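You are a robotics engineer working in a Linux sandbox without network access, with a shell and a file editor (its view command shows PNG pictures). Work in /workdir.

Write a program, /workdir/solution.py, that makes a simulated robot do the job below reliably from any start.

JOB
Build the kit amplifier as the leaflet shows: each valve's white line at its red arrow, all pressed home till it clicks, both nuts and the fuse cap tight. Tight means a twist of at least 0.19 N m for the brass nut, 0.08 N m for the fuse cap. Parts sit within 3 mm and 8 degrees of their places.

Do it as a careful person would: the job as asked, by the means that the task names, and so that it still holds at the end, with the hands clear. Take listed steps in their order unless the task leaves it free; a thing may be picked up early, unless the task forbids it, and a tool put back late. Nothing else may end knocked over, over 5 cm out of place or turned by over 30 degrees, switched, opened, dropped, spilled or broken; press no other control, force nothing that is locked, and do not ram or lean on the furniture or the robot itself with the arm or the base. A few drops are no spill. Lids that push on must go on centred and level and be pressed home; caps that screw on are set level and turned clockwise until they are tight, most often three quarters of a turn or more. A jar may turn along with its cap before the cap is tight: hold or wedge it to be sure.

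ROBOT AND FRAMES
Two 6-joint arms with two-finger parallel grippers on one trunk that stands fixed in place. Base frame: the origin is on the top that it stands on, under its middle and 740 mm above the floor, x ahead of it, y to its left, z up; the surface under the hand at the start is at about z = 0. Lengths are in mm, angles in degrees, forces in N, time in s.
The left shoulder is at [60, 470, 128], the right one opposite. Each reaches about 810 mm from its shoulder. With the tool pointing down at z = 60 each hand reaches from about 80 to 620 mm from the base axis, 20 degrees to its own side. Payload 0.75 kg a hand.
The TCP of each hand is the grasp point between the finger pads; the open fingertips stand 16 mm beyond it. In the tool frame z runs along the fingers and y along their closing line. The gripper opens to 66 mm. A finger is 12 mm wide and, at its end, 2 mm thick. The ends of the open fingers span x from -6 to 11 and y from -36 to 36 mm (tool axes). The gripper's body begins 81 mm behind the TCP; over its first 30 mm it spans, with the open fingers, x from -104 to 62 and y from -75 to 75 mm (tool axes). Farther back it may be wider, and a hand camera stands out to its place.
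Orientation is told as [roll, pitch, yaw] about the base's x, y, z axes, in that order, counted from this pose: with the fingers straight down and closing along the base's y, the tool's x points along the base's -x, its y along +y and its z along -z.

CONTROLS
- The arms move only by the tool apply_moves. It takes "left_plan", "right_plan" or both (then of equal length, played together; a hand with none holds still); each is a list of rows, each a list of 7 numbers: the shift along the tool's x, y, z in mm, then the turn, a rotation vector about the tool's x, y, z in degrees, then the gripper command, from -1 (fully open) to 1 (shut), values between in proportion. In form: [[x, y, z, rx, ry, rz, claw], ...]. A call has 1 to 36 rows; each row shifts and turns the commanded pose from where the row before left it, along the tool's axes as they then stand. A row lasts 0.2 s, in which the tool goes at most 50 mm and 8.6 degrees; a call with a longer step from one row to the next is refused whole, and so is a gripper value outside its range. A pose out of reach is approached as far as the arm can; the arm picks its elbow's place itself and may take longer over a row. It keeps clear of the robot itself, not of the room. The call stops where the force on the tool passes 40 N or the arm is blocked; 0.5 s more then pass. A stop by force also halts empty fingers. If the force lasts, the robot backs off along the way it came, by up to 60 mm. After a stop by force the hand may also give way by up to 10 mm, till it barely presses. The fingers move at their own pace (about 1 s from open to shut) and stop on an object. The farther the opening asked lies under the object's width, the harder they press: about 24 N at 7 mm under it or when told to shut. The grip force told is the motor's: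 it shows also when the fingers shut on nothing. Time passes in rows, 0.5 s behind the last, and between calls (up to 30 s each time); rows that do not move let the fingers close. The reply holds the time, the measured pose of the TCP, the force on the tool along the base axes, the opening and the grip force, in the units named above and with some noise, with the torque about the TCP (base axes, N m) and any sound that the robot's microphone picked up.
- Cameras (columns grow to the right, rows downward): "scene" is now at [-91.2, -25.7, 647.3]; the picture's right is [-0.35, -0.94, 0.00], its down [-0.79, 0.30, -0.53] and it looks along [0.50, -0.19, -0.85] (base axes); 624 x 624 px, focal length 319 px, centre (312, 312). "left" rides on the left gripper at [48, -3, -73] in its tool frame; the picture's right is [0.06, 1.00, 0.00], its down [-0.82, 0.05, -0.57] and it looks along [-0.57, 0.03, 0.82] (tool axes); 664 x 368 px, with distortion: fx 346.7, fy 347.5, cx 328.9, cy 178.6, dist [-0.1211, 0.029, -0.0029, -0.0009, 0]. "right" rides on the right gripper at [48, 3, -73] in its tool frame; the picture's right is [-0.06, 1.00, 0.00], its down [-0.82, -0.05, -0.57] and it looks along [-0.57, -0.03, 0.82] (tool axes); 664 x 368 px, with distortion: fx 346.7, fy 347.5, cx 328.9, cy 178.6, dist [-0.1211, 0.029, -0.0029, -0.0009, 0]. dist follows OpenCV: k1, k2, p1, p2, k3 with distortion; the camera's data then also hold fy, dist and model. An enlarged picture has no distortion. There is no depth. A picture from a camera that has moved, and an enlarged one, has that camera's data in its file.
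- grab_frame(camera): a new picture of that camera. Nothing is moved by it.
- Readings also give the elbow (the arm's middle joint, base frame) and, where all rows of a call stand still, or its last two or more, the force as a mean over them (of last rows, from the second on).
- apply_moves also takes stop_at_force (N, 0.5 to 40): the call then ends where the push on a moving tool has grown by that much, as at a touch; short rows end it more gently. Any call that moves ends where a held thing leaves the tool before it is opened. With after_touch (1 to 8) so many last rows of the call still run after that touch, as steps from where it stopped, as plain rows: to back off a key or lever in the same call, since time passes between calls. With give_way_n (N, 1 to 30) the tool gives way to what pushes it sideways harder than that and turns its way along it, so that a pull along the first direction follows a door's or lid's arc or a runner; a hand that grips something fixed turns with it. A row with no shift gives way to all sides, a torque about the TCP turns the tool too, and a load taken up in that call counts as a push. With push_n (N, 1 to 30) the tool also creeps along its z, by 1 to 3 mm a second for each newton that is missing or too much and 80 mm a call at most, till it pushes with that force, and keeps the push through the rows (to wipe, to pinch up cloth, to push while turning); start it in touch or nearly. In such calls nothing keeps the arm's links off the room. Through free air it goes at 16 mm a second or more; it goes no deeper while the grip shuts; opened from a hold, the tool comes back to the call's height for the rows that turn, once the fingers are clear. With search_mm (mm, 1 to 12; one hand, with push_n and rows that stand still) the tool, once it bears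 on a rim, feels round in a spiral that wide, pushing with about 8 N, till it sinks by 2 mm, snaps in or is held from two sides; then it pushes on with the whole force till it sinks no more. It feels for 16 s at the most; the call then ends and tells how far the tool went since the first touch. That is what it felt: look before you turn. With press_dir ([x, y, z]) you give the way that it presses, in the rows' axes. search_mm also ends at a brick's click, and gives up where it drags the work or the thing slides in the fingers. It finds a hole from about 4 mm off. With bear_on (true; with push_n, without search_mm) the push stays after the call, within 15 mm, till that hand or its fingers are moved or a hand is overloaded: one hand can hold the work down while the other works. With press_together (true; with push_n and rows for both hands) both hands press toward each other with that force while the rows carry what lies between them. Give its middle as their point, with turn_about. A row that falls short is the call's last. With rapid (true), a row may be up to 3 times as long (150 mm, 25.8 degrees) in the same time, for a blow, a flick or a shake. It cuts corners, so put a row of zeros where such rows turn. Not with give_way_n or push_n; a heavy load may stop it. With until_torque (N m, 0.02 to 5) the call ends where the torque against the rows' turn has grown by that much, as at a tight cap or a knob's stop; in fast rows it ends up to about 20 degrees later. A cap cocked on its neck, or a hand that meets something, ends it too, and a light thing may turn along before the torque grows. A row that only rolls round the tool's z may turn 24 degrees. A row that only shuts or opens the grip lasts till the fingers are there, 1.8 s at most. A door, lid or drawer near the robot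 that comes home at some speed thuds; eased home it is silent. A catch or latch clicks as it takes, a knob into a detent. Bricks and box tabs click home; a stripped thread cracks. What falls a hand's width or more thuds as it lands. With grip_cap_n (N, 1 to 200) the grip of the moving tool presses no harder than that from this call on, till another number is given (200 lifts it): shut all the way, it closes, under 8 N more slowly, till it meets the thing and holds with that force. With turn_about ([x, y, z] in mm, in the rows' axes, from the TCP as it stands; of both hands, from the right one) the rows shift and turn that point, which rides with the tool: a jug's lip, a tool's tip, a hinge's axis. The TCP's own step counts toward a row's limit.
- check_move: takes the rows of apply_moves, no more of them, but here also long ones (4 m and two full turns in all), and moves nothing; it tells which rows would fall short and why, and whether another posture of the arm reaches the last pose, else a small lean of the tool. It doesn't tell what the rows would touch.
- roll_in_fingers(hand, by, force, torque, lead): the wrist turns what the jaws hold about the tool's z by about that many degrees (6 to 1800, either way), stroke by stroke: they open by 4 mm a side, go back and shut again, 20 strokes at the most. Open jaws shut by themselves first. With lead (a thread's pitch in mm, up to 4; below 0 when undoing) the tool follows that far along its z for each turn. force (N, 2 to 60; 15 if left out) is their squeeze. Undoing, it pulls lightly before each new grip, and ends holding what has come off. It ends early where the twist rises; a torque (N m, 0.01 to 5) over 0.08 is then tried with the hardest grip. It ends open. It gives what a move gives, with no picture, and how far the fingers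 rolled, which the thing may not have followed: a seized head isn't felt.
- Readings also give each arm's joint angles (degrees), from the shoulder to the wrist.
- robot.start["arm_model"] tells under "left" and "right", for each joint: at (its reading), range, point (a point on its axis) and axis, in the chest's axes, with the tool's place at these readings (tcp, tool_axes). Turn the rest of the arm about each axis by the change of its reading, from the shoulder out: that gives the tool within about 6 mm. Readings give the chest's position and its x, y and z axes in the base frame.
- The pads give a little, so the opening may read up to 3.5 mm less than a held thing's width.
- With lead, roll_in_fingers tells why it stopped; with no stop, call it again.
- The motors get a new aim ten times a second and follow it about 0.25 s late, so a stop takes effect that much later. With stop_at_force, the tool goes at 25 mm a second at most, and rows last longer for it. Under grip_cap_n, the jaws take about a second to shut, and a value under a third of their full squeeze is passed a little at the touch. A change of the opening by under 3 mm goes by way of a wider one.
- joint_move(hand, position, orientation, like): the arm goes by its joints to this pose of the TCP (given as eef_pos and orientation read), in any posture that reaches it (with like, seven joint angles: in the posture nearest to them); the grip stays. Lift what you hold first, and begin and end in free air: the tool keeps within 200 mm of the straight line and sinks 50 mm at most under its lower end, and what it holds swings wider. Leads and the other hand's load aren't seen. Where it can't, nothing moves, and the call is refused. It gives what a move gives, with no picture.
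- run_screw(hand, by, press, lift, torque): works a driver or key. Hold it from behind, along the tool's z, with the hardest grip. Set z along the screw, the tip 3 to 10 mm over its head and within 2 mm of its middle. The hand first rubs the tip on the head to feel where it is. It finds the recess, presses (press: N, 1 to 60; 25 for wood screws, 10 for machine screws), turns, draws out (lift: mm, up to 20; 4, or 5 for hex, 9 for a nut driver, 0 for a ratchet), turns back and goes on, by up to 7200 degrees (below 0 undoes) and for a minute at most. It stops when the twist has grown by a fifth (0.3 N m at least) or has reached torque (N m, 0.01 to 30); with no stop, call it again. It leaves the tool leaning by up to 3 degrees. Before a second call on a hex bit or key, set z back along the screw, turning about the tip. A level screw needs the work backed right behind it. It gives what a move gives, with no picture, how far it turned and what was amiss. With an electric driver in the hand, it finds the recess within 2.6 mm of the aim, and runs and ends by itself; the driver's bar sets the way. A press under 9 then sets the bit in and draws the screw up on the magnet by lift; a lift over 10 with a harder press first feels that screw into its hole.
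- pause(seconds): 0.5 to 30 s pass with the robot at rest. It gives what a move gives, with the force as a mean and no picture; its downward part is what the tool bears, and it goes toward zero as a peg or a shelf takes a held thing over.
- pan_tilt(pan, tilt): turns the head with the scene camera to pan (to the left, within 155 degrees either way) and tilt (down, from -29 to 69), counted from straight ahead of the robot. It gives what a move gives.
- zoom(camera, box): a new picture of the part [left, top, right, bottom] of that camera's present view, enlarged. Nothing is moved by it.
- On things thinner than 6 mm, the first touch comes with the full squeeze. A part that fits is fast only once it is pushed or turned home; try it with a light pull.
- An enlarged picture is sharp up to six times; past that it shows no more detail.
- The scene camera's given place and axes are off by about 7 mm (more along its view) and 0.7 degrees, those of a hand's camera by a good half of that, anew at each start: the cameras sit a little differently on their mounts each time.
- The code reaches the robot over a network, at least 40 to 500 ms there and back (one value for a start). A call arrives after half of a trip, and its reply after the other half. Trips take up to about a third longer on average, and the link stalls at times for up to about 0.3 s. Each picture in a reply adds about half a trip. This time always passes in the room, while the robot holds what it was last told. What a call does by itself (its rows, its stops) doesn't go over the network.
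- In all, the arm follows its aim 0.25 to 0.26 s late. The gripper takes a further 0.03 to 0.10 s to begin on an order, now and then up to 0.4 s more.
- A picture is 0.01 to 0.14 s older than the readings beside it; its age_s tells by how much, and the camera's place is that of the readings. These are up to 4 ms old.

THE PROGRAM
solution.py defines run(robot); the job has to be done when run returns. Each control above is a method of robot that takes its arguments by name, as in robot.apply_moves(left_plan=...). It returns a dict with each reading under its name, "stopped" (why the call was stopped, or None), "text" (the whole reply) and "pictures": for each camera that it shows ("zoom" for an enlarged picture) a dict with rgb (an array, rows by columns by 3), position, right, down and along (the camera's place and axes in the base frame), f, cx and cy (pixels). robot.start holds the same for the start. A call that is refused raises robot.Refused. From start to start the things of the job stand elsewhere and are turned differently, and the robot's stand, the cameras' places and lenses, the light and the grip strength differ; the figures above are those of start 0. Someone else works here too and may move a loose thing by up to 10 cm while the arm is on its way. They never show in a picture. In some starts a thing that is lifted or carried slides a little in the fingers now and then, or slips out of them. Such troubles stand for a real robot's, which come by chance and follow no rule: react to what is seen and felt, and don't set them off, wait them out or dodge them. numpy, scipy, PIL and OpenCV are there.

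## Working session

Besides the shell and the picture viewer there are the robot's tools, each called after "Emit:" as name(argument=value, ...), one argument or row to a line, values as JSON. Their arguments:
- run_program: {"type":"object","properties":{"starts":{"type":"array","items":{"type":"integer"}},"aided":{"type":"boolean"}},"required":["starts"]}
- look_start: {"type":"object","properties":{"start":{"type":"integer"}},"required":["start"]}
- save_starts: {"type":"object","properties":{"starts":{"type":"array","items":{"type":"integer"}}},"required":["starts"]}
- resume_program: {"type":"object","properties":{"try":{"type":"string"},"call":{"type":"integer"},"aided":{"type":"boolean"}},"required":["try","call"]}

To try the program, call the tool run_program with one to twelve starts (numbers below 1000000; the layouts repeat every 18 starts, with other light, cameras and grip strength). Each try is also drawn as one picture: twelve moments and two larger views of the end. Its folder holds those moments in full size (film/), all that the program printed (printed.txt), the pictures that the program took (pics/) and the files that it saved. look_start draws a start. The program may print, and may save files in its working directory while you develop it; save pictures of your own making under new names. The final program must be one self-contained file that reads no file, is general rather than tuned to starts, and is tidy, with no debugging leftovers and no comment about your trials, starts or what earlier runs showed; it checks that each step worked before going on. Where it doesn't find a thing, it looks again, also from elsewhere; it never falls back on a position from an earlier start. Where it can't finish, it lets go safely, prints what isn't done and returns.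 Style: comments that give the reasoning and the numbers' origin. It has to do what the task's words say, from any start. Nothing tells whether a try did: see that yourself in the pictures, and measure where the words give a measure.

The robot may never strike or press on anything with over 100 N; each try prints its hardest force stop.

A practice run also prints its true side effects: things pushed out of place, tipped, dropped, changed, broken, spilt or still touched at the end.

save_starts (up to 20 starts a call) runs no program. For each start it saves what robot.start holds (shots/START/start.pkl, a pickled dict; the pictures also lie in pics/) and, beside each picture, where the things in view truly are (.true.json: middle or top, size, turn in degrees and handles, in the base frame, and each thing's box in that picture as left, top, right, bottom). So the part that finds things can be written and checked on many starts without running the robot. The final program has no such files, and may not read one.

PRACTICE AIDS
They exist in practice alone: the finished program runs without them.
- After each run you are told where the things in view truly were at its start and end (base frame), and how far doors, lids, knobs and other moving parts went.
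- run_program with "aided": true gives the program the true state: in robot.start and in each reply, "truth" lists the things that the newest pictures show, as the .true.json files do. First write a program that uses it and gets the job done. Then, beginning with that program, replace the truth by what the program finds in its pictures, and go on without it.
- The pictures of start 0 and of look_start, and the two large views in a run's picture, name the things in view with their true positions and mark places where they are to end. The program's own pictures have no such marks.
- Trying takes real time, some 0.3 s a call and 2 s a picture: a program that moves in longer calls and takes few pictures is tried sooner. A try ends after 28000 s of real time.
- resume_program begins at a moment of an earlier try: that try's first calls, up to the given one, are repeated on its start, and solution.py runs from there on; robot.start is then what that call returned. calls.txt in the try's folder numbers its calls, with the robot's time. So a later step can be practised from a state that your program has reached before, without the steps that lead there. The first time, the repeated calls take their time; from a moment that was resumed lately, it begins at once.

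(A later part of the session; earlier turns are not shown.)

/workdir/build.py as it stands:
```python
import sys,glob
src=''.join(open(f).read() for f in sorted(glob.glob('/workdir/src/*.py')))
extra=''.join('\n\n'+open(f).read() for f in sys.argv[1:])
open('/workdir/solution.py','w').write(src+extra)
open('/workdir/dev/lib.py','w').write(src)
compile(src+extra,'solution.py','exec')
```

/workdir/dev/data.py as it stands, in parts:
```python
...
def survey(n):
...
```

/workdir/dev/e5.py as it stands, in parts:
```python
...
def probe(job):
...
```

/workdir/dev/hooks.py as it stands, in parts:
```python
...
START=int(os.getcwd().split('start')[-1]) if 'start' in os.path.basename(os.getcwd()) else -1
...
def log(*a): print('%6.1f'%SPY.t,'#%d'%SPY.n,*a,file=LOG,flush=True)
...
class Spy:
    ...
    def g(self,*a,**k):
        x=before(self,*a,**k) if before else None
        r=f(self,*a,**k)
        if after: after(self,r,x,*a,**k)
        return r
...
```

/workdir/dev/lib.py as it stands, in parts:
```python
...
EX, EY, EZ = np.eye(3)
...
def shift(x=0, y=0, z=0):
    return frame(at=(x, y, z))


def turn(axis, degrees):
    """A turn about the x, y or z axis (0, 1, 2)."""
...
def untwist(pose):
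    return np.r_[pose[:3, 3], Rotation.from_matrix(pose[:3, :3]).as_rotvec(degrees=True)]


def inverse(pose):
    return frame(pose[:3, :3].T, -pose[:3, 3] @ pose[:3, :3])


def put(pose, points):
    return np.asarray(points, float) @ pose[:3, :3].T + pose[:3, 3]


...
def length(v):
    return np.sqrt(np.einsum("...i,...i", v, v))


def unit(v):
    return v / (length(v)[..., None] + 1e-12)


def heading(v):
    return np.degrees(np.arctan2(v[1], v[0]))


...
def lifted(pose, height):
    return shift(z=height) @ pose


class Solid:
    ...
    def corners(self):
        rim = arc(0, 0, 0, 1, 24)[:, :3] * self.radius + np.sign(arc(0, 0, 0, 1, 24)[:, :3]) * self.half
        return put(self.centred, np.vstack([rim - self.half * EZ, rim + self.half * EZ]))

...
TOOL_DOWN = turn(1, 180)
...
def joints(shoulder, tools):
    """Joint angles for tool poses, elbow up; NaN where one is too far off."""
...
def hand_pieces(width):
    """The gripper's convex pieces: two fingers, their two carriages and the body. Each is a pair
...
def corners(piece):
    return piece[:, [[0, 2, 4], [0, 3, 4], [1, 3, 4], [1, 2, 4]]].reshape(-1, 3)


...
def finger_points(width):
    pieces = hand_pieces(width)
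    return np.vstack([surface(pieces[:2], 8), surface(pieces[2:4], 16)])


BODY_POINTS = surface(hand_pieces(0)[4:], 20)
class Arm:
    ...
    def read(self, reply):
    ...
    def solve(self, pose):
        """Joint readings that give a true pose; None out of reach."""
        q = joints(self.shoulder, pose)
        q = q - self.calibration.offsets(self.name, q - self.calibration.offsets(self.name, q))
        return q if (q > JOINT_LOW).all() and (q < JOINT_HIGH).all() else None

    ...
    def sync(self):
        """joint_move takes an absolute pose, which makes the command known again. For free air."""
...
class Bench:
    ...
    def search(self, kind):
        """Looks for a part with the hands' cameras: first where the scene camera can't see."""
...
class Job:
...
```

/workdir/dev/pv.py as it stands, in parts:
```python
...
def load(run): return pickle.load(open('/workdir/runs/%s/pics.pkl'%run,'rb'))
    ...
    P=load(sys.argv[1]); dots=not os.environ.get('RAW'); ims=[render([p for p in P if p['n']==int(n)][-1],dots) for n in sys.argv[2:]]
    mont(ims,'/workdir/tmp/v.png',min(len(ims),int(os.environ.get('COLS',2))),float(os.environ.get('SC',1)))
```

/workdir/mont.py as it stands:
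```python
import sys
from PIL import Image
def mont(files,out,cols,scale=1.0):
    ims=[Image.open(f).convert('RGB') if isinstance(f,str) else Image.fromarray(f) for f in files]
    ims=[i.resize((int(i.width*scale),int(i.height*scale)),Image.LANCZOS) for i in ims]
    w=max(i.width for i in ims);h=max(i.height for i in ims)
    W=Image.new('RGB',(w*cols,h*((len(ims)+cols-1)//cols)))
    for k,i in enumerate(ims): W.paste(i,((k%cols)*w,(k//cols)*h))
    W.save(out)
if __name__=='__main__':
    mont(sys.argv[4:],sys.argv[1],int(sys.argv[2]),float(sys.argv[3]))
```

```bash
cd /workdir && python3 build.py && cat > tmp/k1.py <<'E'
import sys; sys.path[:0]=['/workdir/dev']
from lib import *
import pickle,re
np.set_printoptions(precision=1,suppress=True,linewidth=200)
P=pickle.load(open('runs/018_start4/probe.pkl','rb'))
S=np.array([60,-470,128.])
from collections import defaultdict
tab=defaultdict(dict)
for r,p,y,T,t in P:
    m=re.search(r'row (\d+)',t)
    z=None if not m else 160-10*(int(m.group(1))-1)
    tab[(p,r)][y]=z
for k in sorted(tab): print(k,' '.join('%4s'%('' if y not in tab[k] else '.' if tab[k][y] is None else tab[k][y]) for y in range(-150,151,30)))
for r,p,y,T,t in P:
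    if y==0: print(r,p,joints(S,T))
E
python3 tmp/k1.py
```

```text
(-20, 170)   60   80   70   80   50   30   50   80   80   70   50
(-20, 190)   30   60   50   60   20   30   20   60   50   60   30
(-20, 210)   20   30   30   20    .    .    .   30   30   20   20
(0, 110)   90   90  100  100  100   90   90   90  100  100  100
(0, 125)   90   90   90   90   90   50   90   90   90   90   90
(0, 140)   70   90   90   90   70   10   80   90   90   90   60
(0, 155)   40   80   80   80   30   10   40   80   80   70   30
(0, 170)    .   50   50   50    .    .    .   50   50   50    .
(0, 190)    .    .    .    .    .    .    .    .    .    .    .
(0, 210)    .    .    .    .    .    .    .    .    .    .    .
(20, 110)   90   80   80   90   90   90   90   80   80   90   90
(20, 125)   90   80   80   80   90   90   90   80   80   80   90
(20, 140)   30   80   80   80   80    .   80   80   80   80    .
(20, 155)    .   50   80   80    .    .    .   80   80   50    .
(20, 170)    .    .    .    .    .    .    .    .    .    .    .
(20, 190)    .    .    .    .    .    .    .    .    .    .    .
(20, 210)    .    .    .    .    .    .    .    .    .    .    .
110 0 [ 30.1 -32.4 165.2  -0.   47.2   0.1]
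110 20 [ 30.1 -12.5 154.5   0.   58.1   0. ]
125 0 [ 30.1 -28.  162.8  -0.   45.2   0.1]
125 20 [ 30.1  -9.7 151.7   0.   58.1   0. ]
140 0 [ 30.1 -24.  160.3  -0.   43.7   0.1]
140 20 [ 30.   -7.1 148.8   0.   58.3   0. ]
155 0 [ 30.1 -20.4 157.7  -0.   42.7   0.1]
155 20 [ 30.   -4.6 145.9   0.   58.7   0. ]
170 0 [ 30.1 -17.1 155.   -0.   42.1   0.1]
170 -20 [ 30.1 -31.3 167.8  -0.1  23.4   0.2]
170 20 [ 30.   -2.2 142.9   0.   59.2   0. ]
190 0 [ 30.1 -13.1 151.4  -0.   41.7   0.1]
190 -20 [ 30.1 -25.3 164.6  -0.1  20.8   0.1]
190 20 [ 30.    0.9 138.9   0.   60.2   0. ]
210 0 [ 30.   -9.3 147.6  -0.   41.7   0. ]
210 -20 [ 30.1 -20.3 161.1  -0.1  19.2   0.1]
210 20 [ 30.    4.  134.8   0.   61.3   0. ]
```

```bash
cd /workdir && cat > tmp/k2.py <<'E'
import sys; sys.path[:0]=['/workdir/dev']
from data import *
import pickle,re
np.set_printoptions(precision=1,suppress=True,linewidth=200)
P=pickle.load(open('runs/018_start4/probe.pkl','rb'))
S=np.array([60,-470,128.])
pts=np.vstack([BODY_POINTS,finger_points(43)])
bad,good=[],[]
for r,p,y,T,t in P:
    m=re.search(r'row (\d+)',t)
    z=0 if not m else 160-10*(int(m.group(1))-1)
    if m: bad.append((r,p,y,z,lifted(T,z-10)))
    good.append((r,p,y,z+10,lifted(T,z)))
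def rz(T):
    q=put(T,pts); return np.c_[length(q[:,:2]-S[:2]),q[:,2]]
Bz=np.array([rz(b[4]) for b in bad]); Gz=np.array([rz(g[4]) for g in good])
import matplotlib; 
E
cat > tmp/k2b.py <<'E'
exec(open('/workdir/tmp/k2.py').read().replace('import matplotlib; ',''))
# envelope of good poses: min radius per height
for z in range(0,260,10):
    m=(abs(Gz[...,1]-z)<=5); print(z,'%.0f'%Gz[...,0][m].min() if m.any() else '-',end=' | ')
print()
res=[]
for R in range(70,125,3):
  for Hh in range(150,200,3):
    for rd in (0,20,40,60,80):
        def gap(Z):
            o=np.stack([Z[...,0]-(R-rd),Z[...,1]-(Hh-rd)],-1)
            return (length(np.maximum(o,0))+np.minimum(o.max(-1),0)-rd).min(1)
        gb,gg=gap(Bz),gap(Gz)
        res.append(((gb>0).sum()*3+(gg<0).sum(),R,Hh,rd,(gb>0).sum(),(gg<0).sum()))
res.sort(); print(res[:10])
_,R,Hh,rd,*_=res[0]
gb,gg=gap(Bz),gap(Gz)
print([(b[:4],round(g)) for b,g in zip(bad,gb) if g>0]); print([(b[:4],round(g)) for b,g in zip(good,gg) if g<-5])
for n in range(18,36):
    tr=survey(n)['truth'] if isinstance(survey(n),dict) else survey(n)[2]
    print(n%18,[(t['name'],round(length(np.array(t['centre'][:2])-S[:2]))) for t in tr if length(np.array(t['centre'][:2])-S[:2])<200])
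E
python3 tmp/k2b.py; sed -n 1,53p dev/data.py
```

```text
0 120 | 10 119 | 20 119 | 30 118 | 40 117 | 50 117 | 60 112 | 70 108 | 80 79 | 90 61 | 100 71 | 110 46 | 120 45 | 130 42 | 140 39 | 150 37 | 160 36 | 170 35 | 180 35 | 190 35 | 200 27 | 210 27 | 220 27 | 230 27 | 240 27 | 250 27 | 
[(np.int64(128), 112, 180, 0, np.int64(0), np.int64(128)), (np.int64(128), 112, 189, 20, np.int64(0), np.int64(128)), (np.int64(128), 112, 192, 20, np.int64(0), np.int64(128)), (np.int64(129), 112, 183, 0, np.int64(0), np.int64(129)), (np.int64(129), 112, 186, 0, np.int64(0), np.int64(129)), (np.int64(129), 112, 195, 20, np.int64(0), np.int64(129)), (np.int64(133), 112, 177, 0, np.int64(2), np.int64(127)), (np.int64(133), 112, 189, 0, np.int64(0), np.int64(133)), (np.int64(133), 112, 192, 0, np.int64(0), np.int64(133)), (np.int64(133), 112, 195, 0, np.int64(0), np.int64(133))]
[]
[((110, 0, -150, 100), -39), ((110, 0, -120, 100), -46), ((110, 0, -90, 110), -40), ((110, 0, -60, 110), -44), ((110, 0, -30, 110), -40), ((110, 0, 0, 100), -30), ((110, 0, 30, 100), -43), ((110, 0, 60, 100), -47), ((110, 0, 90, 110), -40), ((110, 0, 120, 110), -42), ((110, 0, 150, 110), -36), ((110, 20, -150, 100), -25), ((110, 20, -120, 90), -33), ((110, 20, -90, 90), -30), ((110, 20, -60, 100), -34), ((110, 20, -30, 100), -28), ((110, 20, 0, 100), -13), ((110, 20, 30, 100), -28), ((110, 20, 60, 90), -35), ((110, 20, 90, 90), -30), ((110, 20, 120, 100), -33), ((110, 20, 150, 100), -25), ((125, 0, -150, 100), -28), ((125, 0, -120, 100), -35), ((125, 0, -90, 100), -29), ((125, 0, -60, 100), -36), ((125, 0, -30, 100), -32), ((125, 0, 0, 60), -47), ((125, 0, 30, 100), -32), ((125, 0, 60, 100), -36), ((125, 0, 90, 100), -29), ((125, 0, 120, 100), -35), ((125, 0, 150, 100), -28), ((125, 20, -150, 100), -11), ((125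, 20, -120, 90), -19), ((125, 20, -90, 90), -15), ((125, 20, -60, 90), -20), ((125, 20, -30, 100), -14), ((125, 20, 30, 100), -14), ((125, 20, 60, 90), -20), ((125, 20, 90, 90), -15), ((125, 20, 120, 90), -19), ((125, 20, 150, 100), -11), ((140, 0, -150, 80), -16), ((140, 0, -120, 100), -22), ((140, 0, -90, 100), -16), ((140, 0, -60, 100), -24), ((140, 0, -30, 80), -28), ((140, 0, 0, 20), -32), ((140, 0, 30, 90), -22), ((140, 0, 60, 100), -24), ((140, 0, 90, 100), -16), ((140, 0, 120, 100), -22), ((140, 0, 150, 70), -17), ((140, 20, -150, 40), -16), ((140, 20, -60, 90), -6), ((140, 20, 0, 10), -5), ((140, 20, 60, 90), -6), ((140, 20, 150, 10), -36), ((155, 0, -150, 50), -33), ((155, 0, -120, 90), -15), ((155, 0, -90, 90), -15), ((155, 0, -60, 90), -15), ((155, 0, -30, 40), -14), ((155, 0, 0, 20), -17), ((155, 0, 30, 50), -14), ((155, 0, 60, 90), -15), ((155, 0, 90, 90), -15), ((155, 0, 120, 80), -25), ((155, 0, 150, 40), -43), ((155, 20, -150, 10), -22), ((155, 20, 150, 10), -22), ((170, 0, -150, 10), -45), ((170, 0, -120, 60), -19), ((170, 0, -90, 60), -18), ((170, 0, -60, 60), -19), ((170, 0, 60, 60), -19), ((170, 0, 90, 60), -18), ((170, 0, 120, 60), -19), ((170, 0, 150, 10), -45), ((170, -20, -150, 70), -57), ((170, -20, -120, 90), -40), ((170, -20, -90, 80), -43), ((170, -20, -60, 90), -40), ((170, -20, -30, 60), -32), ((170, -20, 0, 40), -36), ((170, -20, 30, 60), -32), ((170, -20, 60, 90), -40), ((170, -20, 90, 90), -38), ((170, -20, 120, 80), -44), ((170, -20, 150, 60), -66), ((170, 20, -150, 10), -8), ((170, 20, 150, 10), -8), ((190, 0, -150, 10), -27), ((190, 0, 150, 10), -27), ((190, -20, -150, 40), -59), ((190, -20, -120, 70), -29), ((190, -20, -90, 60), -28), ((190, -20, -60, 70), -29), ((190, -20, -30, 30), -17), ((190, -20, 0, 40), -16), ((190, -20, 30, 30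), -17), ((190, -20, 60, 70), -29), ((190, -20, 90, 60), -28), ((190, -20, 120, 70), -29), ((190, -20, 150, 40), -59), ((210, 0, -150, 10), -8), ((210, 0, 150, 10), -8), ((210, -20, -150, 30), -46), ((210, -20, -120, 40), -10), ((210, -20, -90, 40), -8), ((210, -20, -60, 30), -10), ((210, -20, -30, 10), -8), ((210, -20, 30, 10), -8), ((210, -20, 60, 40), -10), ((210, -20, 90, 40), -8), ((210, -20, 120, 30), -10), ((210, -20, 150, 30), -46)]
0 [('valve shield', 198), ('fuse cap', 160)]
1 [('fuse cap', 158), ('lamp lens', 178)]
2 []
3 []
4 [('valve shield', 170), ('power valve', 175)]
5 [('valve shield', 150), ('valve shield', 195)]
6 [('valve shield', 133), ('fuse cap', 150)]
7 [('valve shield', 147)]
8 [('fuse cap', 143)]
9 [('fuse cap', 145), ('lamp lens', 197)]
10 [('valve shield', 114), ('fuse cap', 143), ('lamp lens', 198)]
11 [('fuse cap', 129), ('lamp lens', 172)]
12 [('valve shield', 166), ('fuse cap', 122), ('lamp lens', 153)]
13 []
14 [('valve shield', 178), ('valve shield', 178), ('fuse cap', 127)]
15 [('valve shield', 184), ('fuse cap', 157)]
16 [('valve shield', 184), ('valve shield', 148)]
17 [('lamp lens', 164)]
import os; os.environ['OPENBLAS_NUM_THREADS']='1'
import pickle, sys, glob, time, numpy as np
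sys.path[:0]=['/workdir/dev','/workdir']
from lib import *
from mont import mont
np.set_printoptions(precision=1,suppress=True,linewidth=200)
def survey(n):
    f='/workdir/tmp/sv%d.pkl'%n
    if not os.path.exists(f):
        P=pickle.load(open(glob.glob('/workdir/runs/01[034]_start%d/pics.pkl'%n)[0],'rb'))
        T=[p for p in P if p['tag']=='tile']; pic=dict(T[0]['p']); pic['rgb']=np.vstack([np.hstack([t['p']['rgb'] for t in T[4*j:4*j+4]]) for j in range(2)])
        truth={}
        for p in P:
            for t in p['truth']: truth[t['name'],tuple(np.round(np.array(t['centre'])/1000,6))]=t
        U=[]
        for t in truth.values():
            if not any(u['name']==t['name'] and length(np.subtract(u['centre'],t['centre']))<5 for u in U): U.append(t)
        pickle.dump(dict(pic=pic,pose=T[0]['pose'],chassis=T[0]['chassis'],tool=T[0]['tool'],q=T[0]['q'],truth=U,other=[p for p in P if p['tag'] in('lying','lyingzoom','pan','overview')],cal=[p for p in P if p['tag'] is None]),open(f,'wb'))
    return pickle.load(open(f,'rb'))
def mkview(pic,cam,pose):
    v=View(pic,cam); v.pose=pose; return v
def true_chassis(S):
    c=[t for t in S['truth'] if 'chassis' in t['name']][0]; return shift(*c['centre'][:2])@turn(2,c['yaw'])
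KN={'output transformer':TRANSFORMER,'plug-in capacitor':CAPACITOR,**{k.name:k for k in KINDS}}
def draw(v,outline,img=None,col=(0,255,0),k=1,off=(0,0)):
    img=v.rgb.copy() if img is None else img
    px,_=in_picture(v,outline)
    for p in px[v.shows(px,0)]:
        q=((p+.5-off)*k-.5).round().astype(int)
        if 0<=q[0]<img.shape[1] and 0<=q[1]<img.shape[0]: cv2.circle(img,tuple(map(int,q)),1 if k>1 else 0,col,-1)
    return img
def crop(v,outline,size=330,pad=1.25,gain=1.0,dots=True):
    px,_=in_picture(v,outline); c=(px.min(0)+px.max(0))/2; h=(px.max(0)-px.min(0)).max()/2*pad+3; k=size/(2*h); off=c-h
    img=cv2.warpAffine(v.rgb,np.array([[k,0,(.5-off[0])*k-.5],[0,k,(.5-off[1])*k-.5]]),(size,size),flags=cv2.INTER_CUBIC)
    img=(255*(img/255.)**(1/gain)).astype(np.uint8)
    return draw(v,outline,img,k=k,off=off) if dots else img
def cover_fingers(v,p):
    pose,w=p['tool'][v.camera]
    for h in hand_pieces(w)[:2]: v.cover(put(pose,corners(h)))
def robot_solids():
    S=[Solid(np.eye(4),35,52)]
    for y in(-470,470): S+=[Solid(shift(60,y),12,99),Solid(shift(60,y),100,72),Solid(shift(-70,y),65,0,(65,60))]
    return S
def chassis_solid(C): return Solid(C,52,0,(162,97))
def views_of(n):
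    S=survey(n)
    if "fixed" not in S:
        v=mkview(S["pic"],"scene",S["pose"]); f=Fit([v],lambda v,p: chassis_outline(put(inverse(p),v.eye)),S["chassis"],(3,3,6,.3,.3,1),(4,3,2,2)); S["pose"]=S["chassis"]@inverse(f.pose)@S["pose"]; S["fixed"]=1; pickle.dump(S,open("/workdir/tmp/sv%d.pkl"%n,"wb"))
    S=survey(n); v=mkview(S['pic'],'scene',S['pose']); o=[p for p in S['other'] if p['tag']=='overview'][0]; ov=mkview(o['p'],'scene',S['pose'])
    for w in(v,ov):
        for pose,wd in S['tool'].values():
            for h in hand_pieces(wd): w.cover(put(pose,corners(h)))
    return S,v,ov
```

```bash
cd /workdir && cat runs/018_start4/printed.txt && cat > dev/e6.py <<'E'
def probe(job):
    b=job.bench; rb=b.robot; a=b.arms[1]; a.sync(); out=[]
    rng=np.random.default_rng(START)
    while len(out)<260:
        az=rng.uniform(-50,90); r=rng.uniform(95,165); z=rng.uniform(10,60); pitch=rng.uniform(-5,62); side=rng.normal(0,18); yaw=rng.choice([rng.uniform(-165,165),rng.uniform(-45,45)])
        T0=shift(*a.shoulder[:2])@turn(2,az)@shift(r,0,z)@turn(1,pitch)@turn(0,side)@turn(2,yaw)@TOOL_DOWN
        if a.solve(T0) is None: continue
        d=unit(put(turn(2,az),EX)*rng.uniform(0.2,1)+EZ*rng.uniform(0,1))
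        T1=shift(*(99*d))@T0
        if a.solve(T1) is None: continue
        st=untwist(inverse(a.command)@T1); dd=T1[:3,:3].T@(-3*d); w=rng.choice([25,43])
        cl=1-2*w/66
        try: t=rb.check_move(right_plan=[[*map(float,st),float(cl)]]+[[*map(float,dd),0,0,0,float(cl)]]*33)['text']
        except Exception as e: t=str(e)
        out.append((T1,d,w,t))
    pickle.dump(out,open('probe.pkl','wb'))
Job.build=probe
E
python3 build.py dev/hooks.py dev/e6.py
```

```text
Not done: transformer
Not done: brass nut
Not done: capacitor
Not done: rectifier valve
Not done: small valve
Not done: valve shield
Not done: power valve
Not done: fuse
Not done: fuse cap
Not done: lamp lens
Not done: pointer knob
real 117 cpu 0 sim 28 calls 191
```

Emit:
run_program(
  starts=[4,13],
)

```text
start 4: the program ran to its end; ended at 37 s after 264 calls; force stops 0; side effects: none; picture: runs/019_start4/film.png
truly, at the start (base frame, mm): amplifier chassis middle [267.0, -21.0, 54.0], turned -87.0 degrees; output transformer middle [150.0, 235.0, 22.0], turned 34.0 degrees; output transformer middle [273.0, 344.0, 22.0], turned -172.0 degrees; brass nut middle [119.0, 55.0, 7.0], turned 57.0 degrees; brass nut middle [182.0, 322.0, 7.0], turned 150.0 degrees; plug-in capacitor middle [93.0, -94.0, 29.0], turned -128.0 degrees; plug-in capacitor middle [321.0, 193.0, 29.0], turned -64.0 degrees; rectifier valve middle [440.0, -292.0, 18.0], turned 91.0 degrees; small valve middle [260.0, -239.0, 37.0], turned -110.0 degrees; small valve middle [260.0, -305.0, 37.0], turned -60.0 degrees; valve shield middle [408.0, 9.0, 24.0], turned 56.0 degrees; valve shield middle [228.0, -448.0, 24.0], turned -38.0 degrees; power valve middle [345.0, -239.0, 53.0], turned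 -65.0 degrees; power valve middle [185.0, -347.0, 48.0], turned 69.0 degrees; fuse cap middle [-9.0, -243.0, 15.0], turned -33.0 degrees; pointer knob middle [335.0, 277.0, 10.0], turned 149.0 degrees
truly, at the end (base frame, mm): amplifier chassis middle [267.0, -21.0, 54.0], turned -87.0 degrees; output transformer middle [150.0, 235.0, 22.0], turned 34.0 degrees; output transformer middle [273.0, 344.0, 22.0], turned -172.0 degrees; brass nut middle [119.0, 55.0, 7.0], turned 57.0 degrees; brass nut middle [182.0, 322.0, 7.0], turned 150.0 degrees; plug-in capacitor middle [93.0, -94.0, 29.0], turned -128.0 degrees; plug-in capacitor middle [321.0, 193.0, 29.0], turned -64.0 degrees; rectifier valve middle [440.0, -292.0, 18.0], turned 91.0 degrees; small valve middle [260.0, -239.0, 37.0], turned -110.0 degrees; small valve middle [260.0, -305.0, 37.0], turned -60.0 degrees; valve shield middle [408.0, 9.0, 24.0], turned 56.0 degrees; valve shield middle [228.0, -448.0, 24.0], turned -38.0 degrees; power valve middle [345.0, -239.0, 53.0], turned -65.0 degrees; power valve middle [185.0, -347.0, 48.0], turned 69.0 degrees; fuse cap middle [-9.0, -243.0, 15.0], turned -33.0 degrees; pointer knob middle [335.0, 277.0, 10.0], turned 149.0 degrees
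Not done: transformer
Not done: brass nut
Not done: capacitor
Not done: rectifier valve
Not done: small valve
Not done: valve shield
Not done: power valve
Not done: fuse
Not done: fuse cap
Not done: lamp lens
Not done: pointer knob
real 188 cpu 1 sim 36 calls 264

start 13: the program ran to its end; ended at 88 s after 264 calls; force stops 0; side effects: none; picture: runs/019_start13/film.png
truly, at the start (base frame, mm): amplifier chassis middle [297.0, -33.0, 54.0], turned -87.0 degrees; output transformer middle [445.0, 49.0, 22.0], turned -88.0 degrees; output transformer middle [263.0, 360.0, 22.0], turned 131.0 degrees; fuse middle [310.0, -371.0, 20.0], turned -90.0 degrees; brass nut middle [217.0, 183.0, 7.0], turned 82.0 degrees; brass nut middle [21.0, 191.0, 7.0], turned 67.0 degrees; plug-in capacitor middle [99.0, 13.0, 29.0], turned 29.0 degrees; plug-in capacitor middle [392.0, 246.0, 29.0], turned 142.0 degrees; rectifier valve middle [475.0, -280.0, 51.0], turned 38.0 degrees; small valve middle [310.0, -239.0, 37.0], turned -110.0 degrees; small valve middle [235.0, -317.0, 29.0], turned 117.0 degrees; valve shield middle [84.0, -205.0, 24.0], turned 20.0 degrees; valve shield middle [148.0, -119.0, 24.0], turned -60.0 degrees; power valve middle [457.0, -192.0, 48.0], turned -70.0 degrees; power valve middle [536.0, -384.0, 48.0], turned 126.0 degrees; fuse cap middle [256.0, -397.0, 15.0], turned -94.0 degrees
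truly, at the end (base frame, mm): amplifier chassis middle [297.0, -33.0, 54.0], turned -87.0 degrees; output transformer middle [445.0, 49.0, 22.0], turned -88.0 degrees; output transformer middle [263.0, 360.0, 22.0], turned 131.0 degrees; fuse middle [310.0, -371.0, 20.0], turned -90.0 degrees; brass nut middle [217.0, 183.0, 7.0], turned 82.0 degrees; brass nut middle [21.0, 191.0, 7.0], turned 67.0 degrees; plug-in capacitor middle [99.0, 13.0, 29.0], turned 29.0 degrees; plug-in capacitor middle [392.0, 246.0, 29.0], turned 142.0 degrees; rectifier valve middle [475.0, -280.0, 51.0], turned 38.0 degrees; small valve middle [310.0, -239.0, 37.0], turned -110.0 degrees; small valve middle [235.0, -317.0, 29.0], turned 117.0 degrees; valve shield middle [84.0, -205.0, 24.0], turned 20.0 degrees; valve shield middle [148.0, -119.0, 24.0], turned -60.0 degrees; power valve middle [457.0, -192.0, 48.0], turned -70.0 degrees; power valve middle [536.0, -384.0, 48.0], turned 126.0 degrees; fuse cap middle [256.0, -397.0, 15.0], turned -94.0 degrees
Not done: transformer
Not done: brass nut
Not done: capacitor
Not done: rectifier valve
Not done: small valve
Not done: valve shield
Not done: power valve
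Not done: fuse
Not done: fuse cap
Not done: lamp lens
Not done: pointer knob
real 265 cpu 1 sim 88 calls 264
```

```bash
cd /workdir && python3 build.py && cat > tmp/k3.py <<'E'
import sys; sys.path[:0]=['/workdir/dev']
from data import *
import pickle,re,collections
from scipy.optimize import least_squares
P=sum([pickle.load(open('runs/019_start%d/probe.pkl'%s,'rb')) for s in (4,13)],[])
S=np.array([60,-470,128.])
print(collections.Counter(re.findall(r'row \d+: ([^;]*)',p[3])[0] if 'row' in p[3] and 'short' in p[3] else p[3][:40] for p in P))
E_,F_=[],[]
for T1,d,w,t in P:
    m=re.search(r'row (\d+): the arm would meet',t)
    if m and int(m.group(1))>1: E_.append((shift(*(-3*(int(m.group(1))-1.5)*d))@T1,w))
    elif 'every' in t: F_.append((shift(*(-99*d))@T1,w))
print(len(E_),len(F_))
pickle.dump((E_,F_),open('tmp/keep.pkl','wb'))
Te=np.array([e[0] for e in E_]); Tf=np.array([e[0] for e in F_]); we=np.array([e[1] for e in E_])
def hand(x):
    # spheres: tip, finger root, rail centre, rail ends, wrist
    zt,rt,zr,rr,zc,rc,ye,re_,zw,rw=x
    return np.array([(0,0,zt,rt),(0,0,zr,rr),(0,0,zc,rc),(0,ye,zc,re_),(0,-ye,zc,re_),(0,0,zw,rw)])
def gaps(T,x):
    Hs=hand(x[1:]); p=Hs[:,:3]@T[:,:3,:3].transpose(0,2,1)+T[:,None,:3,3]-(*S[:2],0)
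    return np.hypot(length(p[...,:2]),np.maximum(p[...,2]-x[0],0))-Hs[:,3]
best=None; rng=np.random.default_rng(0)
for k in range(30):
    x0=np.array([60,0,110,-45,115,-88,120,40,110,-150,100])+rng.normal(0,10,11)
    r=least_squares(lambda x:np.r_[gaps(Te,x).min(1),np.minimum(gaps(Tf,x).min(1),0)],x0,loss='soft_l1',f_scale=2)
    if best is None or r.cost<best.cost: best=r
x=best.x; g=gaps(Te,x); print(x,best.cost,np.percentile(g.min(1),[0,5,50,95,100]),np.bincount(g.argmin(1)),gaps(Tf,x).min())
E
python3 tmp/k3.py
```

```text
Counter({"the arm would meet the robot's body": 317, 'every row is in reach': 188, 'joint 6 at its end (1 is at the shoulder)': 15})
317 188
[   48.2   170.7    10.1 -1383.3  1367.3    -4.4   -59.7    33.4   130.5  -172.5   103.9] 2444.6209710867697 [-21.5 -11.2   0.5   9.   17.9] [ 11   6   0 145 155] -18.916876175653528
```

```bash
cd /workdir && cat > tmp/k4.py <<'E'
import sys; sys.path[:0]=['/workdir/dev']
from data import *
from scipy.optimize import least_squares
E_,F_=pickle.load(open('tmp/keep.pkl','rb'))
S=np.array([60,-470,0.])
Te=np.array([e[0] for e in E_]); Tf=np.array([e[0] for e in F_]); we=np.array([e[1] for e in E_])
def seg(a,b,ra,rb,n=5): return np.c_[np.linspace(a,b,n),np.linspace(ra,rb,n)]
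def hand(x):
    zt,rt,zr,rr,zc,xc,ye,re_,zw,rw,yf=x
    return np.vstack([seg((0,yf,zt),(0,yf,zr),rt,rr,3),seg((0,-yf,zt),(0,-yf,zr),rt,rr,3),seg((xc,-ye,zc),(xc,ye,zc),re_,re_,7),seg((0,0,zw),(0,0,-200),rw,rw,3)])
def gaps(T,x):
    Hs=hand(x[3:]); p=Hs[:,:3]@T[:,:3,:3].transpose(0,2,1)+T[:,None,:3,3]-S
    q=np.stack([np.maximum(p[...,0]-x[0],0),p[...,1],np.maximum(p[...,2]-x[1],0)+np.minimum(p[...,2]-x[2],0)],-1)
    return length(q)-Hs[:,3]
best=None; rng=np.random.default_rng(0)
for k in range(25):
    x0=np.array([0,60,30,0,110,-45,115,-88,0,40,125,-150,120,15])+rng.normal(0,10,14)
    r=least_squares(lambda x:np.r_[gaps(Te,x).min(1),np.minimum(gaps(Tf,x).min(1),0),0.03*(x-x0)],x0,loss='soft_l1',f_scale=2,max_nfev=60)
    if best is None or r.cost<best.cost: best=r
x=best.x; g=gaps(Te,x); print(x,best.cost,np.percentile(g.min(1),[0,5,50,95,100]),np.bincount(g.argmin(1)),gaps(Tf,x).min())
az=np.degrees(np.arctan2(*(Te[:,:2,3]-S[:2]).T[::-1]))
for a in range(-50,90,20):
    m=(az>=a)&(az<a+20); print(a,m.sum(),np.percentile(g.min(1)[m],[5,50,95]))
E
python3 tmp/k4.py
```

```text
[   9.6   45.6   61.3    7.9  118.5  -43.4  106.7  -44.6    0.8   42.9  134.2 -153.5  119.9   29.6] 1760.1877086733066 [-23.9  -8.8   0.4   6.8   9.9] [100   0   0 124   0   0  36   3   1   4   3   5  41] -11.128841785638258
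-50 49 [-9.6  2.2  7.8]
-30 50 [-8.2  0.6  7.3]
-10 27 [-8.9 -2.3  1.9]
10 45 [-15.2  -0.6   3.9]
30 47 [-4.5  1.5  6. ]
50 60 [-9.6 -0.8  5.8]
70 39 [-6.5 -0.2  7.6]
```

```bash
cd /workdir && cat > tmp/k5.py <<'E'
import sys; sys.path[:0]=['/workdir/dev']
from data import *
from scipy.optimize import least_squares
E_,F_=pickle.load(open('tmp/keep.pkl','rb'))
S=np.array([60,-470,0.])
Te=np.array([e[0] for e in E_]); Tf=np.array([e[0] for e in F_]); we=np.array([e[1] for e in E_])
# where does the body point (0,0,zc) lie in the tool frame at the boundary?
import cv2
img=np.full((700,1400,3),255,np.uint8)
for T,col in ((Te,(255,0,0)),):
    p=np.array([put(inverse(t),S+(0,0,50)) for t in T])
    for q,w in zip(p,we):
        rho=np.hypot(q[0],q[1]); az=abs(heading((q[0],abs(q[1]))))
        c=tuple(int(v) for v in cv2.applyColorMap(np.uint8([[min(az,180-az)/90*255]]),cv2.COLORMAP_JET)[0,0][::-1])
        cv2.circle(img,(int(rho*3),int(350-q[2]*2)),4 if w==43 else 2,c,-1)
        if abs(q[2]+60)<35: cv2.circle(img,(int(1050+q[0]*1.8),int(350-q[1]*1.8)),3,(255,0,0),-1)
        elif q[2]>20: cv2.circle(img,(int(1050+q[0]*1.8),int(350-q[1]*1.8)),3,(0,0,255),-1)
cv2.imwrite('tmp/v.png',img[...,::-1])
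E
python3 tmp/k5.py
```

```text
(no output)
```

View /workdir/tmp/v.png

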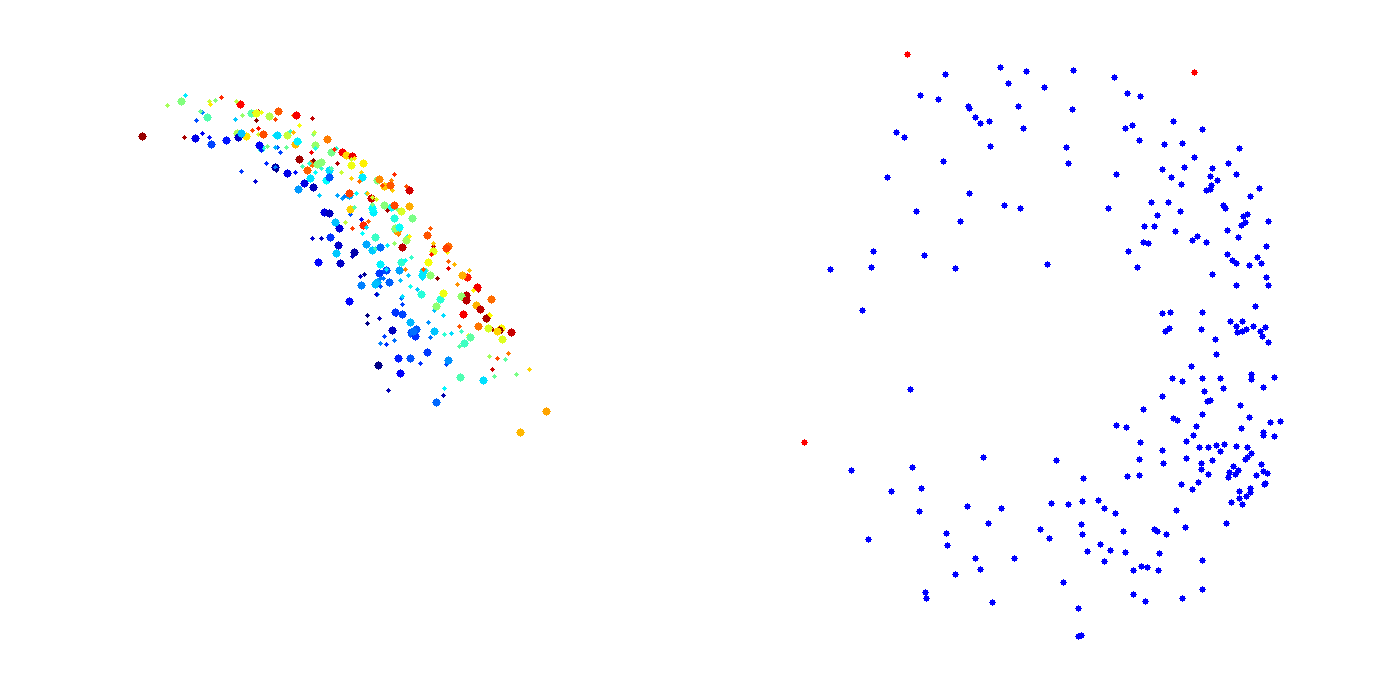

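```bash
cd /workdir && cat > tmp/k6.py <<'E'
import sys; sys.path[:0]=['/workdir/dev']
from data import *
from scipy.optimize import least_squares
E_,F_=pickle.load(open('tmp/keep.pkl','rb'))
S=np.array([60,-470,0.])
Te=np.array([e[0] for e in E_]); Tf=np.array([e[0] for e in F_]); we=np.array([e[1] for e in E_]); wf=np.array([e[1] for e in F_])
K,M=3,4
def gaps(T,w,x):
    B=x[:4*K].reshape(K,4); Hs=x[4*K:].reshape(M,5); Hs=np.vstack([Hs,Hs*(1,-1,1,1,-1)])
    h=Hs[None,:,:3]+(w[:,None]/2-17)[...,None]*Hs[None,:,4:5]/20*EY
    p=h@T[:,:3,:3].transpose(0,2,1)+T[:,None,:3,3]-S
    return (length(p[:,:,None]-B[:,:3])-B[:,3]-Hs[:,None,3]).reshape(len(T),-1)
def sm(g,s): m=g.min(1); return m-s*np.log(np.exp(-(g-m[:,None])/s).sum(1))
best=None; rng=np.random.default_rng(0); t0=time.time()
while time.time()-t0<100:
    x0=np.r_[0,0,20,90,0,0,70,90,0,0,110,70, 0,20,5,15,10, 0,25,-40,25,10, 0,45,-88,35,0, 0,0,-140,35,0]+rng.normal(0,10,32); x=x0
    for s in (4,1,0.2):
        r=least_squares(lambda x:np.r_[sm(gaps(Te,we,x),s),np.minimum(sm(gaps(Tf,wf,x),s),0),0.03*(x-x0)],x,loss='soft_l1',f_scale=2,max_nfev=20); x=r.x
    if best is None or r.cost<best.cost: best=r
x=best.x; g=gaps(Te,we,x); print(x[:4*K].reshape(K,4),x[4*K:].reshape(M,5),best.cost,np.percentile(g.min(1),[0,5,50,95,100]),np.bincount(g.argmin(1),minlength=2*M*K).reshape(2,M,K).sum(0),gaps(Tf,wf,x).min(),sep='\n')
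E
python3 tmp/k6.py
```

```text
[[-19.7  38.8  60.9  73.5]
 [ 36.9  24.9  53.9  74.3]
 [ 41.7 -25.   55.7  71.1]]
[[  3.4  31.8  10.6   6.5  -1.7]
 [ 13.5  48.4 -25.4   6.9  -5.6]
 [-14.7  48.4 -36.7  11.8   0.4]
 [ 16.1  27.5 -82.   26.   58.8]]
653.8596423447623
[-17.4  -4.4   0.    3.4   8.8]
[[ 13 114  93]
 [ 13  26  22]
 [  6  17   5]
 [  3   3   2]]
-3.880042248577915
```

```bash
cd /workdir && cat > tmp/k7.py <<'E'
import sys; sys.path[:0]=['/workdir/dev']
from data import *
import re
from scipy.optimize import least_squares
E_,F_=pickle.load(open('tmp/keep.pkl','rb'))
for r,p,y,T,t in pickle.load(open('runs/018_start4/probe.pkl','rb')):
    m=re.search(r'row (\d+)',t)
    if m: E_.append((lifted(T,160-10*(int(m.group(1))-1)+5-10),43))
    else: F_.append((T,43))
S=np.array([60,-470,0.])
Te=np.array([e[0] for e in E_]); Tf=np.array([e[0] for e in F_]); we=np.array([e[1] for e in E_]); wf=np.array([e[1] for e in F_])
for name,wfix in (('own w',None),('66',66),('50',50)):
  def pts(T,w):
    o=[]
    for t,ww in zip(T,w):
        pc=hand_pieces(wfix or ww)[[0,1,2,3,4,7]]
        o.append(put(t,np.vstack([np.vstack([corners(p),(corners(p)[:4]+corners(p)[4:])/2]) for p in pc]))-S)
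    return np.array(o)
  Pe,Pf=pts(Te,we),pts(Tf,wf)
  for shape in('drum','box'):
    def gaps(p,x):
        R,Hh,rd,cx,lo=x
        z=np.maximum(p[...,2]-(Hh-rd),lo-p[...,2])
        o=np.stack([np.hypot(p[...,0]-cx,p[...,1])-(R-rd),z],-1) if shape=='drum' else np.stack([p[...,0]-cx-(R-rd),abs(p[...,1])-(R-rd),z],-1)
        return length(np.maximum(o,0))+np.minimum(o.max(-1),0)-rd
    r=min((least_squares(lambda x:np.r_[gaps(Pe,x).min(1),np.minimum(gaps(Pf,x).min(1),0)],[115,h,rd,0,20],loss='soft_l1',f_scale=2) for h in(100,140) for rd in(20,60)),key=lambda r:r.cost)
    g=gaps(Pe,r.x); print(name,shape,r.x,round(r.cost),np.percentile(g.min(1),[0,5,25,50,75,95,100]),np.bincount(g.argmin(1)//12),np.sort(gaps(Pf,r.x).min(1))[:6])
E
python3 tmp/k7.py
```

```text
own w drum [    165.2      76.9 -241294.2     -18.5 -241223.7] 1629 [-3.2 -3.  -2.   0.6  3.1  8.4 12. ] [228 180  12   7   7] [-3.2 -3.2 -3.2 -3.1 -3.1 -3. ]
own w box [    143.5      76.1 -449593.6      -0.6 -449522.6] 1405 [-2.6 -2.4 -1.4  0.4  2.5  7.8 12.5] [233 165  18  11   7] [-2.5 -2.5 -2.5 -2.4 -2.4 -2.4]
66 drum [108.2  82.4 -62.8   8.2 -25.4] 2313 [-11.2  -7.9  -3.3   0.3   3.4   8.3  31.2] [219 197   3   3  12] [-7.8 -6.4 -6.4 -5.9 -5.9 -5.6]
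66 box [8995.4   77.  9016.3   30.2 9086.8] 1053 [-2.4 -2.  -1.   0.3  2.1  6.2 12.9] [203 168  27  18  16   2] [-2.3 -2.3 -2.3 -2.2 -2.1 -2.1]
50 drum [445826.5    198.5 456223.5     11.5 456175.4] 908 [-2.6 -2.  -0.9  0.1  1.4  7.3 12.4] [187 185  33  16  12   1] [-2.1 -2.  -1.8 -1.7 -1.7 -1.7]
50 box [    156.3      77.  -419518.9      20.4 -419445.5] 1065 [-1.8 -1.6 -1.1  0.1  1.9  7.4 13. ] [224 154  33  13  10] [-1.8 -1.8 -1.8 -1.8 -1.8 -1.7]
```

```bash
cd /workdir && sed -i 's/z=np.maximum(p\[...,2\]-(Hh-rd),lo-p\[...,2\])/z=p[...,2]-(Hh-rd)/; s/loss=.soft_l1.,f_scale=2) for h/bounds=([60,60,0,-40,0],[160,200,90,40,40]),loss="soft_l1",f_scale=2) for h/' tmp/k7.py && python3 tmp/k7.py
```

```text
own w drum [114.5  79.5   0.    7.2  20. ] 4237 [-17.2 -10.3  -3.4   0.2   6.1  13.7  25.1] [222 196   2   2  12] [-21.5 -15.7 -15.3 -14.6 -14.  -14. ]
own w box [107.4 142.8  90.    6.4  20. ] 5300 [-32.  -17.8  -4.7   0.7   6.6  14.   28.8] [201 183   0   0  50] [-20.5 -14.6 -13.8 -13.3 -11.1  -7.6]
66 drum [107.8  82.8   0.    7.8  20. ] 2477 [-11.8  -7.9  -3.2   0.1   3.4   8.2  33.2] [222 194   3   3  12] [-17.2 -14.5 -10.   -7.3  -7.2  -7. ]
66 box [101.6 130.9  79.4   8.3  20. ] 3597 [-34.2 -18.7  -3.2   0.4   3.3   9.7  34.1] [218 193   0   0  23] [-17.7 -11.8 -10.6  -9.7  -8.7  -6.5]
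50 drum [111.8  80.2   0.    6.6  20. ] 3248 [-13.6  -8.8  -3.1   0.    4.7  11.2  28.8] [220 198   2   2  12] [-19.3 -13.4 -11.9 -11.7 -10.8 -10.4]
50 box [105.2 140.3  88.3   7.1  20. ] 4205 [-32.  -17.7  -3.8   0.3   4.8  11.5  31.4] [208 190   0   0  36] [-19.  -13.1 -11.6 -10.9  -9.4  -8.2]
```

```bash
cd /workdir && cat > tmp/k8.py <<'E'
import sys,re; sys.path[:0]=['/workdir/dev']
from data import *
from scipy.optimize import least_squares
E_,F_=pickle.load(open('tmp/keep.pkl','rb'))
S=np.array([60,-470,0.])
Te=np.array([e[0] for e in E_]); Tf=np.array([e[0] for e in F_]); we=np.array([e[1] for e in E_]); wf=np.array([e[1] for e in F_])
K,M=int(sys.argv[1]),int(sys.argv[2])
def gaps(T,x):
    B=x[:4*K].reshape(K,4); Hs=x[4*K:].reshape(M,4); Hs=np.vstack([Hs,Hs*(1,-1,1,1)]); B=np.vstack([B,B*(1,-1,1,1)])
    p=Hs[:,:3]@T[:,:3,:3].transpose(0,2,1)+T[:,None,:3,3]-S
    return (length(p[:,:,None]-B[:,:3])-B[:,3]-Hs[:,None,3]).reshape(len(T),-1)
def sm(g,s): m=g.min(1); return m-s*np.log(np.exp(-(g-m[:,None])/s).sum(1))
best=None; rng=np.random.default_rng(K); t0=time.time()
while time.time()-t0<150:
    x0=np.r_[np.tile([15,20,50,70],K)+(rng.normal(0,1,(K,4))*(35,20,15,5)).ravel(), np.array([[0,30,10,10],[0,45,-35,15],[0,45,-88,30],[10,40,-15,10],[0,0,-140,35]][:M]).ravel()+rng.normal(0,7,4*M)]; x=x0
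    for s in (4,1,0.2):
        r=least_squares(lambda x:np.r_[sm(gaps(Te,x),s),np.minimum(sm(gaps(Tf,x),s),0),0.02*(x-x0)],x,loss='soft_l1',f_scale=2,max_nfev=20); x=r.x
    if best is None or r.cost<best.cost: best=r
x=best.x; g=gaps(Te,x); print(x[:4*K].reshape(K,4),x[4*K:].reshape(M,4),best.cost,np.percentile(g.min(1),[0,5,50,95,100]),np.bincount(g.argmin(1),minlength=4*M*K).reshape(2,M,2,K).sum((0,2)),gaps(Tf,x).min(),sep='\n')
E
python3 tmp/k8.py 2 3 > tmp/o1 & python3 tmp/k8.py 3 4 > tmp/o2; wait; cat tmp/o1 tmp/o2
```

```text
[[ 38.4  24.4  54.7  63.4]
 [-20.6   9.8  57.9  90.9]]
[[  3.7  32.5  10.7  16.5]
 [ 13.6  47.6 -34.9  21.2]
 [-14.7  47.9 -38.3  23. ]]
726.62001077621
[-18.9  -4.5   0.    3.8  15.7]
[[207  20]
 [ 46  16]
 [ 21   7]]
-2.841834622742745
[[ 37.7  24.4  56.9  70. ]
 [-18.8 -37.6  63.9  70.3]
 [ 36.7 -23.4  46.5  70.8]]
[[  3.5  32.1  12.8   8.5]
 [-15.8  48.7 -37.3  14.8]
 [ 15.1  48.9 -41.9  14.9]
 [  9.1  41.6  -7.5   9.3]]
664.7122806395806
[-19.2  -4.7   0.1   3.6  15.8]
[[126   8  49]
 [ 24   6   0]
 [ 31  11   0]
 [ 48  11   3]]
-2.359221534213791
```

```bash
cd /workdir && cat > tmp/k9.py <<'E'
import sys,re; sys.path[:0]=['/workdir/dev']
from data import *
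from scipy.optimize import least_squares
E_,F_=pickle.load(open('tmp/keep.pkl','rb'))
S=np.array([60,-470,0.])
Te=np.array([e[0] for e in E_]); Tf=np.array([e[0] for e in F_])
def gaps(T,x,mode):
    Hs=np.array([(x[4],32,x[5],0),(15,48,-38,x[6]),(-15,48,-38,x[6]),(0,x[7],-88,x[8])]); Hs=np.vstack([Hs,Hs*(1,-1,1,1)])
    p=Hs[:,:3]@T[:,:3,:3].transpose(0,2,1)+T[:,None,:3,3]-S
    if mode=='drum': o=np.stack([np.hypot(p[...,0]-x[9],p[...,1])-x[0],abs(p[...,2]-x[1])-x[2]],-1)
    else: o=np.stack([p[...,0]-x[0],abs(p[...,1])-x[9],abs(p[...,2]-x[1])-x[2]],-1)
    return length(np.maximum(o,0))-x[3]-Hs[:,3]
rng=np.random.default_rng(0)
for mode in('drum','box'):
    rs=[least_squares(lambda x:np.r_[gaps(Te,x,mode).min(1),np.minimum(gaps(Tf,x,mode).min(1),0)],np.abs(np.array([45,55,8,75,3,11,7,60,10,0 if mode=='drum' else 35])+rng.normal(0,3,10)),loss='soft_l1',f_scale=2,bounds=([0,0,0,40,-10,-10,-10,0,-20,-20],[100,100,60,120,20,30,40,90,60,80])) for _ in range(6)]
    r=min(rs,key=lambda r:r.cost); g=gaps(Te,r.x,mode); print(mode,r.x,round(r.cost),np.percentile(g.min(1),[0,2,5,25,50,75,95,98,100]),np.bincount(g.argmin(1)%4),np.sort(gaps(Tf,r.x,mode).min(1))[:5])
    az=np.degrees(np.arctan2(*(Te[:,:2,3]-S[:2]).T[::-1])); m=g.min(1)
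    print([(a,round(np.median(m[(az>=a)&(az<a+10)]),1)) for a in range(-50,90,10)])
    for k in np.argsort(-abs(m))[:8]: print('  ',round(m[k]),round(az[k]),Te[k,:3,3]-S,joints(S+(0,0,128),Te[k]),g[k].argmin()%4)
E
python3 tmp/k9.py
```

```text
drum [78.1 58.8  7.1 40.   3.7  5.3  1.9  0.5  6.4  8.1] 1494 [-11.5  -9.2  -7.6  -2.7   0.3   3.    6.8   7.7  11.1] [248  48  21] [-6.8 -6.4 -5.9 -5.3 -5. ]
[(-50, np.float64(1.5)), (-40, np.float64(1.3)), (-30, np.float64(1.5)), (-20, np.float64(0.5)), (-10, np.float64(-1.3)), (0, np.float64(-2.7)), (10, np.float64(-1.2)), (20, np.float64(0.7)), (30, np.float64(1.3)), (40, np.float64(0.7)), (50, np.float64(0.6)), (60, np.float64(-1.4)), (70, np.float64(-3.0)), (80, np.float64(4.2))]
   -11 14 [127.6  30.7  58.4] [ 19.2  -7.  140.8  -3.8  79.3  40.4] 0
   -11 -15 [123.5 -32.5  55.2] [ -6.6  -2.9 139.9  -5.3  81.3  -9.2] 0
   11 90 [  0.6 143.9  69.7] [ 56.4 -27.8 152.9  25.2  69.  -76.9] 0
   11 68 [ 56.9 137.6  47. ] [ 22.2  -5.5 150.8  33.7  72.9 -82.9] 1
   -11 5 [144.5  12.6  59.2] [ 19.4  -5.6 139.5 -10.6  79.  -70.5] 0
   -11 -9 [135.  -21.3  60.2] [-11.1 -17.3 145.2   1.5  72.  -42.3] 0
   -10 -9 [136.8 -22.8  78.9] [  4.3 -26.  146.7 -10.   72.9 -25.4] 0
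   -9 -21 [112.5 -43.5  57.4] [-13.4 -15.8 146.4  -4.8  74.5   7. ] 0
box [29.4 54.   1.  87.8  4.2 11.6  6.4  0.5  6.  19.7] 1120 [-19.2  -9.8  -6.   -2.    0.    1.9   5.7   9.6  13.6] [222  68  27] [-5.3 -2.2 -1.3 -1.2 -0.8]
[(-50, np.float64(-0.7)), (-40, np.float64(-0.8)), (-30, np.float64(1.1)), (-20, np.float64(1.0)), (-10, np.float64(-0.2)), (0, np.float64(-0.9)), (10, np.float64(-1.3)), (20, np.float64(0.9)), (30, np.float64(-0.5)), (40, np.float64(-0.5)), (50, np.float64(0.1)), (60, np.float64(-0.4)), (70, np.float64(-0.5)), (80, np.float64(6.0))]
   -19 15 [106.4  28.8  89.1] [   2.2    2.4  136.1    7.2   97.2 -144.6] 0
   -19 27 [114.4  59.2  94.7] [ 54.9 -25.2 145.9 -17.5  81.4 120.5] 0
   -18 24 [113.4  50.9  95.7] [ 45.3 -31.6 147.4 -13.3  78.7 -73.1] 0
   -15 68 [ 44.2 110.9  78.6] [ 62.5  -0.4 136.4   3.5  91.7  69.2] 0
   14 -2 [147.4  -5.   25.9] [-38.8 -11.3 154.4  30.4  60.9 -56.3] 1
   13 86 [ 11.3 147.2  51.5] [ 84.6 -17.8 146.5   0.9  66.4 -45. ] 1
   -12 -49 [ 76.3 -88.4  68.1] [-85.1  -0.1 143.3  20.1  87.3 -71.7] 0
   12 81 [ 26.8 163.1  47.8] [ 75.5 -28.9 154.1   5.5  51.4 -51.1] 1
```

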